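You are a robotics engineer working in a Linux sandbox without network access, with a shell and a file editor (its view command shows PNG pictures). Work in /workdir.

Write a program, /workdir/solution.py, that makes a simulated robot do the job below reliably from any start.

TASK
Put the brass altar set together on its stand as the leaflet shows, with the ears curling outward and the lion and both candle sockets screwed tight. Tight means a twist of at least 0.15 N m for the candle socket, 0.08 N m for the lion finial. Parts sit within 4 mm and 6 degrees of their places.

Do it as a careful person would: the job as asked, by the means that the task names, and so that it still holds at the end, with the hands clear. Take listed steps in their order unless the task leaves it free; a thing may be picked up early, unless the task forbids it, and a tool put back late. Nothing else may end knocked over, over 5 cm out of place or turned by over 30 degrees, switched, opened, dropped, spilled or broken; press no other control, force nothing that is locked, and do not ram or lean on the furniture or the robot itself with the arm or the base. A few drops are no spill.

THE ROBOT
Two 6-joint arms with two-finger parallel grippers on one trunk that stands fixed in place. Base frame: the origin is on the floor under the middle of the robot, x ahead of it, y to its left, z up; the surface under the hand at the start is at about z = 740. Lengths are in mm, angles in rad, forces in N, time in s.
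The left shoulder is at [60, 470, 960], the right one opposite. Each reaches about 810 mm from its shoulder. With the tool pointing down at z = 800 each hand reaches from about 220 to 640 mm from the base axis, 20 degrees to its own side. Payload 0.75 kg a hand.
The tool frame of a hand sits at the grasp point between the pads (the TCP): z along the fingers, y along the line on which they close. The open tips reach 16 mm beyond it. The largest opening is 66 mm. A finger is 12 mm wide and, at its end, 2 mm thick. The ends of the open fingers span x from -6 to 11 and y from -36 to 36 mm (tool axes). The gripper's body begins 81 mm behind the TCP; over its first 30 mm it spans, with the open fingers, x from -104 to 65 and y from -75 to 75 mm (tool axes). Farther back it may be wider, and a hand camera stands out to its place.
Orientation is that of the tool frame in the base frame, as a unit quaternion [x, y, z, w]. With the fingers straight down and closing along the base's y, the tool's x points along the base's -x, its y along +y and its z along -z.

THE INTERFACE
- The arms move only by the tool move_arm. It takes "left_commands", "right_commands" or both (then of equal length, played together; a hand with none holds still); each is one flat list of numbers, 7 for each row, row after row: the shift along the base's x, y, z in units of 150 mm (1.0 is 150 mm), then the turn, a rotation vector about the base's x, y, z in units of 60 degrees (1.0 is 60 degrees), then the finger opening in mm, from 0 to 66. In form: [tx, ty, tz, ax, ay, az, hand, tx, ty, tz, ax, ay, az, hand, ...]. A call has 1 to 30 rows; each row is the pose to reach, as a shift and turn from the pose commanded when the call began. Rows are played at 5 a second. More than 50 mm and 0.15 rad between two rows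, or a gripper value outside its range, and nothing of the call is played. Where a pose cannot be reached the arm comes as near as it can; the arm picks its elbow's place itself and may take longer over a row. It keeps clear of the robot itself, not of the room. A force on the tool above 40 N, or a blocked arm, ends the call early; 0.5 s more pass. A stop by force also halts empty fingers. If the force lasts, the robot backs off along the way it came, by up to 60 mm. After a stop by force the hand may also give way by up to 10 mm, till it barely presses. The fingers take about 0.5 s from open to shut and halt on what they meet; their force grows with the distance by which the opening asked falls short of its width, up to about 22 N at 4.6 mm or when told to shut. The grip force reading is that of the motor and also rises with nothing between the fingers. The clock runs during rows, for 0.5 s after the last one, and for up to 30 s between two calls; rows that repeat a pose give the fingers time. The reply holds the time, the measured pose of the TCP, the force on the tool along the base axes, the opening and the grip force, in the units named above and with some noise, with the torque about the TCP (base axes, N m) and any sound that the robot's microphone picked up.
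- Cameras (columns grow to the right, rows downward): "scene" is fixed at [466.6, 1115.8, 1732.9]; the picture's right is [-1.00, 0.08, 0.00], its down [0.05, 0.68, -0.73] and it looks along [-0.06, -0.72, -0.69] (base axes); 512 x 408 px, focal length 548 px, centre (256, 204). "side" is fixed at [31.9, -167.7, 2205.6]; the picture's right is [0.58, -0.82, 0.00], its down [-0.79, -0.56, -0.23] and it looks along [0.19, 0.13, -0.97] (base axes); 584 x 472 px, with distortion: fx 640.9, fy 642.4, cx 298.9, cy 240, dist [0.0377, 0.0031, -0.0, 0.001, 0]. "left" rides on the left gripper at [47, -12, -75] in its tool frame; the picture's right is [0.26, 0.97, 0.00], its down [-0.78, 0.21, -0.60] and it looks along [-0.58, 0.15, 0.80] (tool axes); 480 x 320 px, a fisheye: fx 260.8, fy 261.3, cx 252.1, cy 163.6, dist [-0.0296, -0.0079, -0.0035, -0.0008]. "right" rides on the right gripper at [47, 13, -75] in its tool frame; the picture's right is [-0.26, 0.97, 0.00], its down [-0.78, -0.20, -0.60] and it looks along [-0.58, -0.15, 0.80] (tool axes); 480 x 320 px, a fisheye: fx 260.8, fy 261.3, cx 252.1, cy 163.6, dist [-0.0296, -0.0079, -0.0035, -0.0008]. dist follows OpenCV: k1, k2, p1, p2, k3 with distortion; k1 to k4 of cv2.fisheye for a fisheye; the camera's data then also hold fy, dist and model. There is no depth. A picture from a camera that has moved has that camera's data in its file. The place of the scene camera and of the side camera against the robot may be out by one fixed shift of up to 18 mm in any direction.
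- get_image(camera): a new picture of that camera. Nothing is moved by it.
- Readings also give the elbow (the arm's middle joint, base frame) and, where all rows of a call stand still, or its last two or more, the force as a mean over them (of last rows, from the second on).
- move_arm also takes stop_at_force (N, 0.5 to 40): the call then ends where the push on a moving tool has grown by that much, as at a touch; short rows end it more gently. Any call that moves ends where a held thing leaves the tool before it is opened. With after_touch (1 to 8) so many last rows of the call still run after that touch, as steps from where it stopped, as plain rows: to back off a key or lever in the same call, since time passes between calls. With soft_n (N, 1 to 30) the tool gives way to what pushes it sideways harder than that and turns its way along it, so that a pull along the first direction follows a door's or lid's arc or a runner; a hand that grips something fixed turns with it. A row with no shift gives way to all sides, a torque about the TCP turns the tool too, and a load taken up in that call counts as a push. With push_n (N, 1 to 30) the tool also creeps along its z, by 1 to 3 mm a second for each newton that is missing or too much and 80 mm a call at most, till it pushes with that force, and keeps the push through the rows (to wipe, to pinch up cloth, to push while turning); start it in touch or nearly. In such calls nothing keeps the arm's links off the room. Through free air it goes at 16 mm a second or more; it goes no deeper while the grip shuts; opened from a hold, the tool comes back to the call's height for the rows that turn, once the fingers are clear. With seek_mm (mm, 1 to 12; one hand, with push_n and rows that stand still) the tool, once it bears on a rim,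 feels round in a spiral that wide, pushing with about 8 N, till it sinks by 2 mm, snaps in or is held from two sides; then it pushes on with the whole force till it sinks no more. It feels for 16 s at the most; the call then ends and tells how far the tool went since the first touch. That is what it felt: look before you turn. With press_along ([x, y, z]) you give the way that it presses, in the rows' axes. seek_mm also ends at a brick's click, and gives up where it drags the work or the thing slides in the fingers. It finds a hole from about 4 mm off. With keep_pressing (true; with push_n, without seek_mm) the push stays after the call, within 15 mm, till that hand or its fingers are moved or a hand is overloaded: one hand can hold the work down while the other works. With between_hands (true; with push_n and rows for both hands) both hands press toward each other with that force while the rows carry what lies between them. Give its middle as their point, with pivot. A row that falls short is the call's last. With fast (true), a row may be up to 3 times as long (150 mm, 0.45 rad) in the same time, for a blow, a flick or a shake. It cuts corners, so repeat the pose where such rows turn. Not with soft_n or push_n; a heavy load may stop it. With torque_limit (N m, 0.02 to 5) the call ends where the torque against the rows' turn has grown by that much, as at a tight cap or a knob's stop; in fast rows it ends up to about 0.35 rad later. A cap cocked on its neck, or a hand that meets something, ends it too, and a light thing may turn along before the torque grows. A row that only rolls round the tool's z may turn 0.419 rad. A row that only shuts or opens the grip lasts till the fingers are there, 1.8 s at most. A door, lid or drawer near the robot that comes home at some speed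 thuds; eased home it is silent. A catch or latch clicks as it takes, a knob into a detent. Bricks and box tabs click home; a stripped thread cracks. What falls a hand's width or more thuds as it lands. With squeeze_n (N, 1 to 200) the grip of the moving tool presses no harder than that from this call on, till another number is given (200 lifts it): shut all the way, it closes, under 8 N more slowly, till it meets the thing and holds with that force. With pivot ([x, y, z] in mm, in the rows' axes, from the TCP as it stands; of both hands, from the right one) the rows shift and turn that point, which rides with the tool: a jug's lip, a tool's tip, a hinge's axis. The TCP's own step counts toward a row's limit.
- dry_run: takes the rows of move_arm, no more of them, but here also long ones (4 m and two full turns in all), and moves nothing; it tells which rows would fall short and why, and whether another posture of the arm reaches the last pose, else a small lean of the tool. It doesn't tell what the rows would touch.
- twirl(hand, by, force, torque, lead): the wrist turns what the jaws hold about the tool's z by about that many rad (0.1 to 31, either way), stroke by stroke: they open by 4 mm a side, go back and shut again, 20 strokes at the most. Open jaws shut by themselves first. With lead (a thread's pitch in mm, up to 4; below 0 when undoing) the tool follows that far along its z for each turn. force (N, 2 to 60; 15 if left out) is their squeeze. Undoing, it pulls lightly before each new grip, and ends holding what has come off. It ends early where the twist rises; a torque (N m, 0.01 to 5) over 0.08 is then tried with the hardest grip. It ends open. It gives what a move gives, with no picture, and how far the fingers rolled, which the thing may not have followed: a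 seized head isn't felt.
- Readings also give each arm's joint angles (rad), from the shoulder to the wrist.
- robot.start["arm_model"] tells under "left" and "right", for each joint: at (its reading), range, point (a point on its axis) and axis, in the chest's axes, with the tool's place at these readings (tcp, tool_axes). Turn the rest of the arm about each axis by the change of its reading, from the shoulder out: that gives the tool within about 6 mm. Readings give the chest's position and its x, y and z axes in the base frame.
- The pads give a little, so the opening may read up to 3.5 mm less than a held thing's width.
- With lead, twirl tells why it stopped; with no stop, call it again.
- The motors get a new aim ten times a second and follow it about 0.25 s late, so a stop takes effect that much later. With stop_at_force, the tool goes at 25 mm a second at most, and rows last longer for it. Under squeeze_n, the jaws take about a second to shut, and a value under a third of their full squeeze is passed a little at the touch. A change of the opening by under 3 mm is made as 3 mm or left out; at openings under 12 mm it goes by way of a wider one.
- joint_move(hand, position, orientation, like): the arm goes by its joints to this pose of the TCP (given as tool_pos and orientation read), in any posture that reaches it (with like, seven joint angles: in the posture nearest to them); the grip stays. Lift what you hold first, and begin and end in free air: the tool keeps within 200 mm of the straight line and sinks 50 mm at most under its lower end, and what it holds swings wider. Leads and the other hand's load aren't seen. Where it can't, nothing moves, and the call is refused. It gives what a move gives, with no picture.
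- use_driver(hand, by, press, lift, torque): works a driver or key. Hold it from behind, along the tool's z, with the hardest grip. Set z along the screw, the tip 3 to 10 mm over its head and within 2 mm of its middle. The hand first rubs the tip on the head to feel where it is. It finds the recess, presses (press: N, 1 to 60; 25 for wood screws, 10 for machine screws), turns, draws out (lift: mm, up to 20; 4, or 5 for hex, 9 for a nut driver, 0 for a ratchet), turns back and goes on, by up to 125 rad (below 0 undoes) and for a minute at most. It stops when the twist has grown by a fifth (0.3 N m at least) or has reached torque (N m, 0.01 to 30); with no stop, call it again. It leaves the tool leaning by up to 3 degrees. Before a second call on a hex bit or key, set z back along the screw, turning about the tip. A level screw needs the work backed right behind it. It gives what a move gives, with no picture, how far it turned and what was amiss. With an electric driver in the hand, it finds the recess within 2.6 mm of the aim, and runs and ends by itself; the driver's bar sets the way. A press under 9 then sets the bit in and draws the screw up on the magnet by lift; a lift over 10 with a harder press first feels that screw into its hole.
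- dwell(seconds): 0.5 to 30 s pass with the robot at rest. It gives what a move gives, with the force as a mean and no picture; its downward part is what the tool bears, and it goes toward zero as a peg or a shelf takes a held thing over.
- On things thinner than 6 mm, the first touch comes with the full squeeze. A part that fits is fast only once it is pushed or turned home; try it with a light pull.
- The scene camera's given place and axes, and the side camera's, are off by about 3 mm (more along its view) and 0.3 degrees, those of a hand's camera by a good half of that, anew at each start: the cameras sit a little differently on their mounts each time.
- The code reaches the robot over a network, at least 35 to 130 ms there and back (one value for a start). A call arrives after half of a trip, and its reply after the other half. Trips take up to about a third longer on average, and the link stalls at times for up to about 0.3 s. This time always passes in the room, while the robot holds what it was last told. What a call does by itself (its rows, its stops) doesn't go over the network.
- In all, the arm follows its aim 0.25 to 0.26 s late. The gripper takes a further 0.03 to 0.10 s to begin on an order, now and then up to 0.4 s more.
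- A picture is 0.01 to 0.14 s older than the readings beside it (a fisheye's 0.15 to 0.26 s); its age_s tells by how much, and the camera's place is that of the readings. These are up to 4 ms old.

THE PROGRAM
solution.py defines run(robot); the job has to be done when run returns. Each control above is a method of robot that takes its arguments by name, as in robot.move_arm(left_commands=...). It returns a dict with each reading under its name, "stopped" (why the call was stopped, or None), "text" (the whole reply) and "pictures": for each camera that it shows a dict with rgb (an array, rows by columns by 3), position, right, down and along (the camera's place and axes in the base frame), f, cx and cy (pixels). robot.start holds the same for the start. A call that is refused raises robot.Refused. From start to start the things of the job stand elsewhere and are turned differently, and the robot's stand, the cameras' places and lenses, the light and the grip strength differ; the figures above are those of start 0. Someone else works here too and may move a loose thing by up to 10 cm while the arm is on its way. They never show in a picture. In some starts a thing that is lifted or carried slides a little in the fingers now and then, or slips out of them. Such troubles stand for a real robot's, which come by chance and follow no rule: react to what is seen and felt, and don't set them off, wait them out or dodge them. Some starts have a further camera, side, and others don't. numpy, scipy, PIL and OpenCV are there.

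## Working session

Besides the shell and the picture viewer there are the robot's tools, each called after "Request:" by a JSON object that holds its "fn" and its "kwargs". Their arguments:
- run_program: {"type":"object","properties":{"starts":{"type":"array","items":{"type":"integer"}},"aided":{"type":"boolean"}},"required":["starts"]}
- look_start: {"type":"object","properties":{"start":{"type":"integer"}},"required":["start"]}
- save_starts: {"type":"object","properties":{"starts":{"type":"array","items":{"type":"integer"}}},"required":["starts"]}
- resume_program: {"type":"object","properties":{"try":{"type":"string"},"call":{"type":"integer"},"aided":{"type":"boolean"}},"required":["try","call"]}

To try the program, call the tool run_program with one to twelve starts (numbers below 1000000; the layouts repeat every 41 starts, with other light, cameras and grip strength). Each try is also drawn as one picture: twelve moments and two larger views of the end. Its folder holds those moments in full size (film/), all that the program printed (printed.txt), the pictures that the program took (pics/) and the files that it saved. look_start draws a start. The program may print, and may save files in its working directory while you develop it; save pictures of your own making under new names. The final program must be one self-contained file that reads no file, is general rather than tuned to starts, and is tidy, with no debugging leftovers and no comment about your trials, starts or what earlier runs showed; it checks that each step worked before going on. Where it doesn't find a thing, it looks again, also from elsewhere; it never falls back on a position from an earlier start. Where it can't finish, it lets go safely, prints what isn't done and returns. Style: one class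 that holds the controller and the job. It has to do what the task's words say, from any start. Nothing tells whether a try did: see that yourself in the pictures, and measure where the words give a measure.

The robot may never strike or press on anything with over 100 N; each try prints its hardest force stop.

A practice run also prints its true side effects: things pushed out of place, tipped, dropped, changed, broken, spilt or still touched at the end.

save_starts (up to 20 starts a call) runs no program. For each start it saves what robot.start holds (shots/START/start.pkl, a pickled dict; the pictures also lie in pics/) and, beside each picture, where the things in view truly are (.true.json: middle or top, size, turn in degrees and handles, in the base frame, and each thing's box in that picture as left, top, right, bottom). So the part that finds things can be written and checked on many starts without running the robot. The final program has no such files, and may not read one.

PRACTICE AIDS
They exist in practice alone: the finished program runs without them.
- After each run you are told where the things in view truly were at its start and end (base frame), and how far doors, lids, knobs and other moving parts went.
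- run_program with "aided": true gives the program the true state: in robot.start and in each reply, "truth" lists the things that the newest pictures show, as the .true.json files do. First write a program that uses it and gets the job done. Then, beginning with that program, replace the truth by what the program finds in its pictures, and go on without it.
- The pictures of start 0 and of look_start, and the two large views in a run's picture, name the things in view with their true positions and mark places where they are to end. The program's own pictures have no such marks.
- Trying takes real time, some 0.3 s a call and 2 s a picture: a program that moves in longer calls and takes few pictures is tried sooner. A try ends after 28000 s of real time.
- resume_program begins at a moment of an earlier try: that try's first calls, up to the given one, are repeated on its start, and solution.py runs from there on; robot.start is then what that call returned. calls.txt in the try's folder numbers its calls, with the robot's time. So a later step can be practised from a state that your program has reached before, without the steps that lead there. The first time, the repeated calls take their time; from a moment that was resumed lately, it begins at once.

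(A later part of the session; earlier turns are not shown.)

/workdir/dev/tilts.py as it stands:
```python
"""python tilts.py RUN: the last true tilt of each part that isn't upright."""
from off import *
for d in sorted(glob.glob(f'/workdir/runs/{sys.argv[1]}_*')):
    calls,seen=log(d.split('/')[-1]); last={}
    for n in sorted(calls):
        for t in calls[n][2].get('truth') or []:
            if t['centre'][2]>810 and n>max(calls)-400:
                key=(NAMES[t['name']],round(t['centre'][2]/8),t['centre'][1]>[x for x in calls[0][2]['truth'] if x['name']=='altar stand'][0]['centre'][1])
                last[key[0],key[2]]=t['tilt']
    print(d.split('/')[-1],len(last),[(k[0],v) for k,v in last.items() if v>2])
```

```bash
cd /workdir; ls; ls runs | tail -20; cd dev; python tilts.py 042
```

```text
build
build.py
dev
old
pics
runs
shots
snap
solution.py
src
start0
v
038_start98
038_start99
039_start103
039_start104
039_start105
039_start106
039_start107
039_start108
039_start109
039_start110
040_start98
041_start98
042_start111
042_start112
042_start113
042_start114
042_start115
042_start117
042_start118
042_start119
042_start111 13 [('ear', 3), ('ear', 4), ('socket', 167)]
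042_start112 15 [('ear', 3), ('ear', 4)]
042_start113 15 [('ear', 4), ('ear', 4)]
042_start114 16 [('ear', 4), ('ear', 3)]
042_start115 13 [('ear', 3), ('ear', 4)]
042_start117 16 [('ear', 4), ('ear', 4), ('socket', 15)]
042_start118 15 [('ear', 4), ('ear', 4), ('candle', 180)]
042_start119 15 [('ear', 4), ('ear', 3)]
```

```bash
cd /workdir; wc -l runs/042_start111/said.txt src/*.py; cut -c1-220 runs/042_start111/said.txt | tail -120
```

```text
   300 runs/042_start111/said.txt
   238 src/a_geom.py
   162 src/b_see.py
   141 src/c_arm.py
   178 src/d_parts.py
   552 src/e_job.py
   384 src/f_plan.py
   629 src/g_work.py
  2584 total
[441] hover [-0.58  0.89  3.9 ] lean 1.2
[443] hover [-0.83 -1.23  3.12] lean 0.4
[445] hover [-0.48  0.76  4.02] lean 0.5
[447] lowered off [-0.1   0.52 66.23] lean 0.8 press 0.0 F [0.61 0.58 1.02] proof 0.7
[450] lowered off [ 0.8   0.17 -0.44] lean 0.6 press 0.0 F [0.35 0.91 5.44] proof 0.8
[453] left off [ 0.04  0.13 -0.18  1.1  -0.55 -0.07] proof 1.13
== 454 t=965 cpu=118 sleeve
[454] leg sleeve left cost 0.0 pitch 0.0 width 23 
[457] near sleeve 1.03 0.88 moved [-0.    0.    0.   -0.19 -0.05  0.  ]
[459] at 0.95 0.88 off [ 0.   -0.04 -0.06 -0.69 -1.87  0.8 ]
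[462] gap 23.9 of 23 moved [-0.08  0.47 -0.01]
[464] held 1.03 in hand [ 0.08 -0.13  0.2  -0.19  0.08  0.35] gap 23.9
[471] view 0.85 0.44 286.0 cos 0.19 changed [ 0.14 -0.07 -0.59]
[473] hover [ 0.16 -0.66  3.7 ] lean 0.0
[475] lowered off [-0.12 -0.58 40.53] lean 0.2 press 0.0 F [ 0.63 -0.62  1.07] proof 0.79
[479] lowered off [ 0.85 -0.59  0.47] lean 0.1 press 0.0 F [-0.4   0.47 10.7 ] proof 0.7
[482] left off [ 0.08 -0.1  -0.17  0.42  0.27 -0.09] proof 0.48
== 483 t=1029 cpu=124 sleeve
[483] leg sleeve left cost 0.59 pitch 30.0 width 23 
[485] near sleeve 0.98 0.91 moved [-0.01 -0.01 -0.   -0.11  0.07  0.  ]
[487] at 1.09 0.74 off [ 0.14  0.02  0.11 -1.   -0.28 -0.16]
[490] gap 22.5 of 23 moved [ 0.16 -0.09 -0.33]
[492] held 0.95 in hand [-0.2  -0.13  0.03 -0.46  0.48 -0.96] gap 22.5
[499] view 1.0 0.49 228.0 cos 0.1 changed [-0.08  0.12 -0.13]
[501] hover [-0.63 -0.51  2.85] lean 0.3
[503] hover [0.21 0.95 0.92] lean 0.2
[505] hover [-1.79 -1.36  2.26] lean 0.2
[507] hover [0.61 0.34 2.74] lean 0.3
[509] lowered off [-0.45  0.08 40.26] lean 0.1 press 0.0 F [-0.55 -0.26  1.38] proof 0.95
[512] lowered off [ 0.34 -0.78  0.02] lean 0.0 press 0.0 F [0.16 0.13 6.32] proof 0.67
[515] left off [ 0.    0.13 -0.15  0.5  -0.67  0.02] proof 0.71
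== 516 t=1087 cpu=127 socket
[516] leg socket left cost 0.01 pitch 0.0 width 27 
[518] near socket 0.93 0.9 moved [ 0.    0.    0.    0.04 -0.26  0.  ]
[521] at 0.92 0.9 off [-0.05  0.38 -0.05  2.69 -0.96  1.32]
[524] gap 26.5 of 27 moved [ 0.01  0.44 -0.32]
[526] held 0.91 in hand [ 0.08  0.15  0.7   0.93  0.13 -0.02] gap 26.5
[528] DROP socket 30 [310.7  446.67 806.34] lean 55
[531] SETBACK the socket slipped out of the fingers
== 532 t=1116 cpu=128 socket
[599] SETBACK the socket isn't to be seen
== 599 t=1276 cpu=148 socket
[667] SETBACK the socket isn't to be seen
== 667 t=1438 cpu=167 socket
[738] SETBACK the socket isn't to be seen
== 738 t=1611 cpu=184 socket
[806] SETBACK the socket isn't to be seen
== 806 t=1770 cpu=204 socket
[872] SETBACK the socket isn't to be seen
== 872 t=1919 cpu=221 socket
[880] found socket [361.83 438.92 739.94] lean 0
== 880 t=1944 cpu=222 socket
[880] leg socket left cost 0.0 pitch 0.0 width 27 
[882] near socket 0.08 0.55 moved [ 0.01 -0.02 -0.   -0.71 -0.12  0.  ]
[884] at 0.08 0.37 off [ 0.04  0.05 -0.38  0.2  -0.26 -0.23]
[885] gap 25.3 of 27 moved [-0.05 -0.38  0.08]
[887] held 0.18 in hand [ 0.21 -0.69  0.09  0.03  0.18  0.35] gap 25.3
[894] view 0.13 0.27 286.0 cos 0.05 changed [ 1.5  -0.53 -1.09]
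[896] hover [ 1.08 -0.03  2.72] lean 0.1
[898] hover [0.23 0.18 2.34] lean 0.2
[900] lowered off [-0.49  0.53  0.79] lean 0.4 press 0.0 F [ 0.65 -0.01  1.45] proof 0.03
[904] left off [ 0.09 -0.06  0.03 -3.53 -1.43  3.5 ] proof 0.11
[906] checked socket 0.11 [-4.1   0.44  1.47] 0.1
[909] checked socket -0.12 [-3.78  0.61  0.91] 0.4
[909] lost socket [418.53 273.71 919.32]
== 909 t=2003 cpu=229 socket
[962] SETBACK the socket isn't to be seen
== 962 t=2117 cpu=241 socket
[968] found socket [495.59  84.8  753.17] lean 87
== 968 t=2132 cpu=243 socket
[968] leg socket left cost 0.12 pitch 0.0 width 27 
[970] near socket 0.92 0.88 moved [-0.    0.01  0.   -0.24  0.12  0.  ]
[972] at 0.88 0.89 off [ 0.03  0.15  0.18  1.33 -0.76  1.58]
[975] gap 26.9 of 27 moved [-0.08  0.18 -0.54]
[977] held 0.85 in hand [ 0.44  0.52  0.14 -0.67  1.34 -0.9 ] gap 26.9
[981] SETBACK the left hand was stopped short
== 982 t=2163 cpu=245 socket
[985] load 0.46 moved [0.77 0.05 6.45]
[985] leg socket left cost 2.2 pitch 2.0 width 27 
[989] SETBACK the left hand was stopped short
== 990 t=2183 cpu=247 socket
[993] load 0.38 moved [ 0.58 -0.22  1.71]
[993] leg socket left cost 3.07 pitch 4.0 width 27 relay
[1000] hover [0.26 0.84 3.58] lean 0.2
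[1002] lowered off [0.27 1.06 0.5 ] lean 0.2 press 0.0 F [-1.13  3.06 10.49] proof 0.82
[1005] left off [-0.33  0.37 -0.14  0.34  0.95  0.38] proof 1.02
== 1005 t=2215 cpu=251 socket
[1005] leg socket left cost 0.0 pitch 0.0 width 27 
[1007] near socket 0.93 0.87 moved [-0.    0.01 -0.05 -0.01 -0.06 -0.05]
[1009] at 0.92 0.9 off [ 0.22 -0.03  0.12  0.77 -0.16  0.32]
[1010] gap 26.5 of 27 moved [0. 0. 0.]
[1012] held 0.86 in hand [ 0.41 -0.05  0.17  0.5  -0.37  0.44] gap 26.5
[1015] SETBACK the left hand was stopped short
== 1016 t=2234 cpu=253 socket
[1020] load 0.41 moved [ 0.17 -0.21  6.09]
[1020] leg socket left cost 2.2 pitch 2.0 width 27 
[1025] SETBACK the left hand was stopped short
== 1026 t=2258 cpu=256 socket
[1029] load 0.28 moved [ 0.57 -0.57  1.89]
[1029] leg socket left cost 3.05 pitch 5.0 width 27 relay
[1038] hover [-0.87  0.19  1.89] lean 0.1
[1040] lowered off [-0.51  0.06  0.16] lean 0.2 press 0.0 F [-7.94  1.24 13.03] proof 0.9
[1043] left off [ 0.27  0.13 -0.02 -0.7   0.33  0.24] proof 0.99
== 1043 t=2294 cpu=261 socket
[1043] leg socket left cost 0.0 pitch 0.0 width 27 
[1045] near socket 0.93 0.9 moved [ 0.09 -0.12 -0.12  0.39  0.02 -0.11]
[1047] at 0.95 0.91 off [-0.04  0.15 -0.03  1.98  0.88  1.23]
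[1050] gap 26.5 of 27 moved [-0.86  0.07 -0.33]
[1052] held 0.86 in hand [-0.04  0.33 -0.19 -0.43  0.31 -0.04] gap 26.5
[1055] SETBACK the left hand was stopped short
== 1056 t=2316 cpu=263 socket
[1059] load 0.47 moved [0.65 0.33 1.63]
[1059] leg socket left cost 2.2 pitch 3.0 width 27 
[1063] SETBACK the left hand was stopped short
[1064] leg socket left cost 3.07 pitch 4.0 width 27 relay
[1066] shifted socket 0.56 0.87 [ 0.08  2.24 -0.01  0.17 -0.01 -3.63]
[1071] hover [-0.09  0.89  1.37] lean 0.3
[1073] lowered off [ 0.64 -0.43  0.68] lean 0.1 press 0.0 F [-3.75  5.29 17.53] proof 0.86
[1076] left off [-0.47  0.08 -0.21  0.88 -0.09  0.52] proof 1.03
== 1077 t=2360 cpu=267 end
```

```bash
cd /workdir; grep -n -i "candle\|DROP\|SETBACK\|either\|flip" runs/042_start118/said.txt | cut -c1-200 | tail -50
```

```text
45:[139] DROP lid 50 [568.26 -21.73 820.72] lean 2
46:[142] SETBACK the lid slipped out of the fingers
67:[186] DROP lion 0 [258.19   1.64 817.86] lean 135
68:[189] SETBACK the lion slipped out of the fingers
118:[311] DROP baluster 30 [ 399.74 -158.97  832.35] lean 71
119:[314] SETBACK the baluster slipped out of the fingers
150:[384] DROP catcher 0 [ 404.09 -328.03  775.12] lean 1
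151:[387] SETBACK the catcher slipped out of the fingers
205:[513] DROP socket 50 [ 364.69 -405.61  797.45] lean 38
206:[516] SETBACK the socket slipped out of the fingers
231:== 572 t=1185 cpu=139 candle
232:[572] leg candle left cost 0.26 pitch 30.0 width 16 
233:[575] near candle 1.05 0.47 moved [ 0.03 -0.01 -0.    0.06 -0.08  0.  ]
237:[586] DROP candle 0 [ 248.17 -197.8   822.08] lean 41
238:[589] SETBACK the candle slipped out of the fingers
239:== 590 t=1222 cpu=140 candle
240:[598] found candle [253.75 -86.81 747.74] lean 76
241:== 598 t=1242 cpu=141 candle
242:[598] leg candle right cost 0.27 pitch 15.0 width 16 
243:[600] near candle 1.14 0.58 moved [-0.03 -0.03  0.    0.08 -0.05 -0.  ]
256:== 630 t=1294 cpu=147 candle
257:[630] leg candle left cost 3.16 pitch 105.0 width 16 
258:[633] near candle 0.78 0.85 moved [ 1.48 -7.62 -1.82 -0.86  0.66 -0.27]
273:[677] checked candle 1.04 [-0.19  0.57  4.79] 0.2
274:[679] checked candle 0.98 [0.03 0.21 4.25] 0.5
275:== 679 t=1400 cpu=154 candle
276:[679] leg candle left cost 0.0 pitch 0.0 width 16 
277:[681] near candle 0.85 0.81 moved [-0.06  0.13  0.01  0.03  0.2  -0.07]
285:[696] shifted candle 0.41 0.83 [-0.12 -0.83  0.05  0.69 -0.22 -5.5 ]
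288:[702] checked candle 1.0 [-0.3   0.02  5.24] 1.4
289:[705] checked candle 0.87 [ 0.18 -0.04  4.95] 1.6
290:== 705 t=1440 cpu=159 candle
291:[705] leg candle left cost 0.04 pitch 15.0 width 16 
292:[707] near candle 1.02 0.77 moved [-0.01  0.07 -0.    0.27  0.22 -0.01]
302:[730] checked candle 1.02 [0.49 0.27 4.69] 1.5
303:[732] checked candle 0.97 [0.55 0.21 5.21] 1.5
304:== 732 t=1483 cpu=164 candle
305:[732] leg candle left cost 0.09 pitch 15.0 width 16 
306:[734] near candle 0.69 0.55 moved [ 0.02 -0.07 -0.01 -0.13  0.1  -0.04]
316:[755] checked candle 0.99 [0.48 0.19 4.08] 1.0
317:[757] checked candle 1.03 [0.35 0.31 4.12] 0.9
318:== 757 t=1520 cpu=169 candle
319:[757] leg candle left cost 0.14 pitch 30.0 width 16 
320:[759] near candle 1.04 0.8 moved [-0.07  0.2   0.02 -0.12 -0.19  0.14]
330:[782] checked candle 1.02 [ 0.66 -0.22  4.84] 2.5
331:[784] checked candle 0.96 [ 0.48 -0.3   4.43] 2.6
332:== 784 t=1560 cpu=173 candle
333:[784] leg candle left cost 0.27 pitch 30.0 width 16 
334:[786] near candle 0.65 0.55 moved [ 0.32 -0.06 -0.02  0.03  0.21 -0.05]
```

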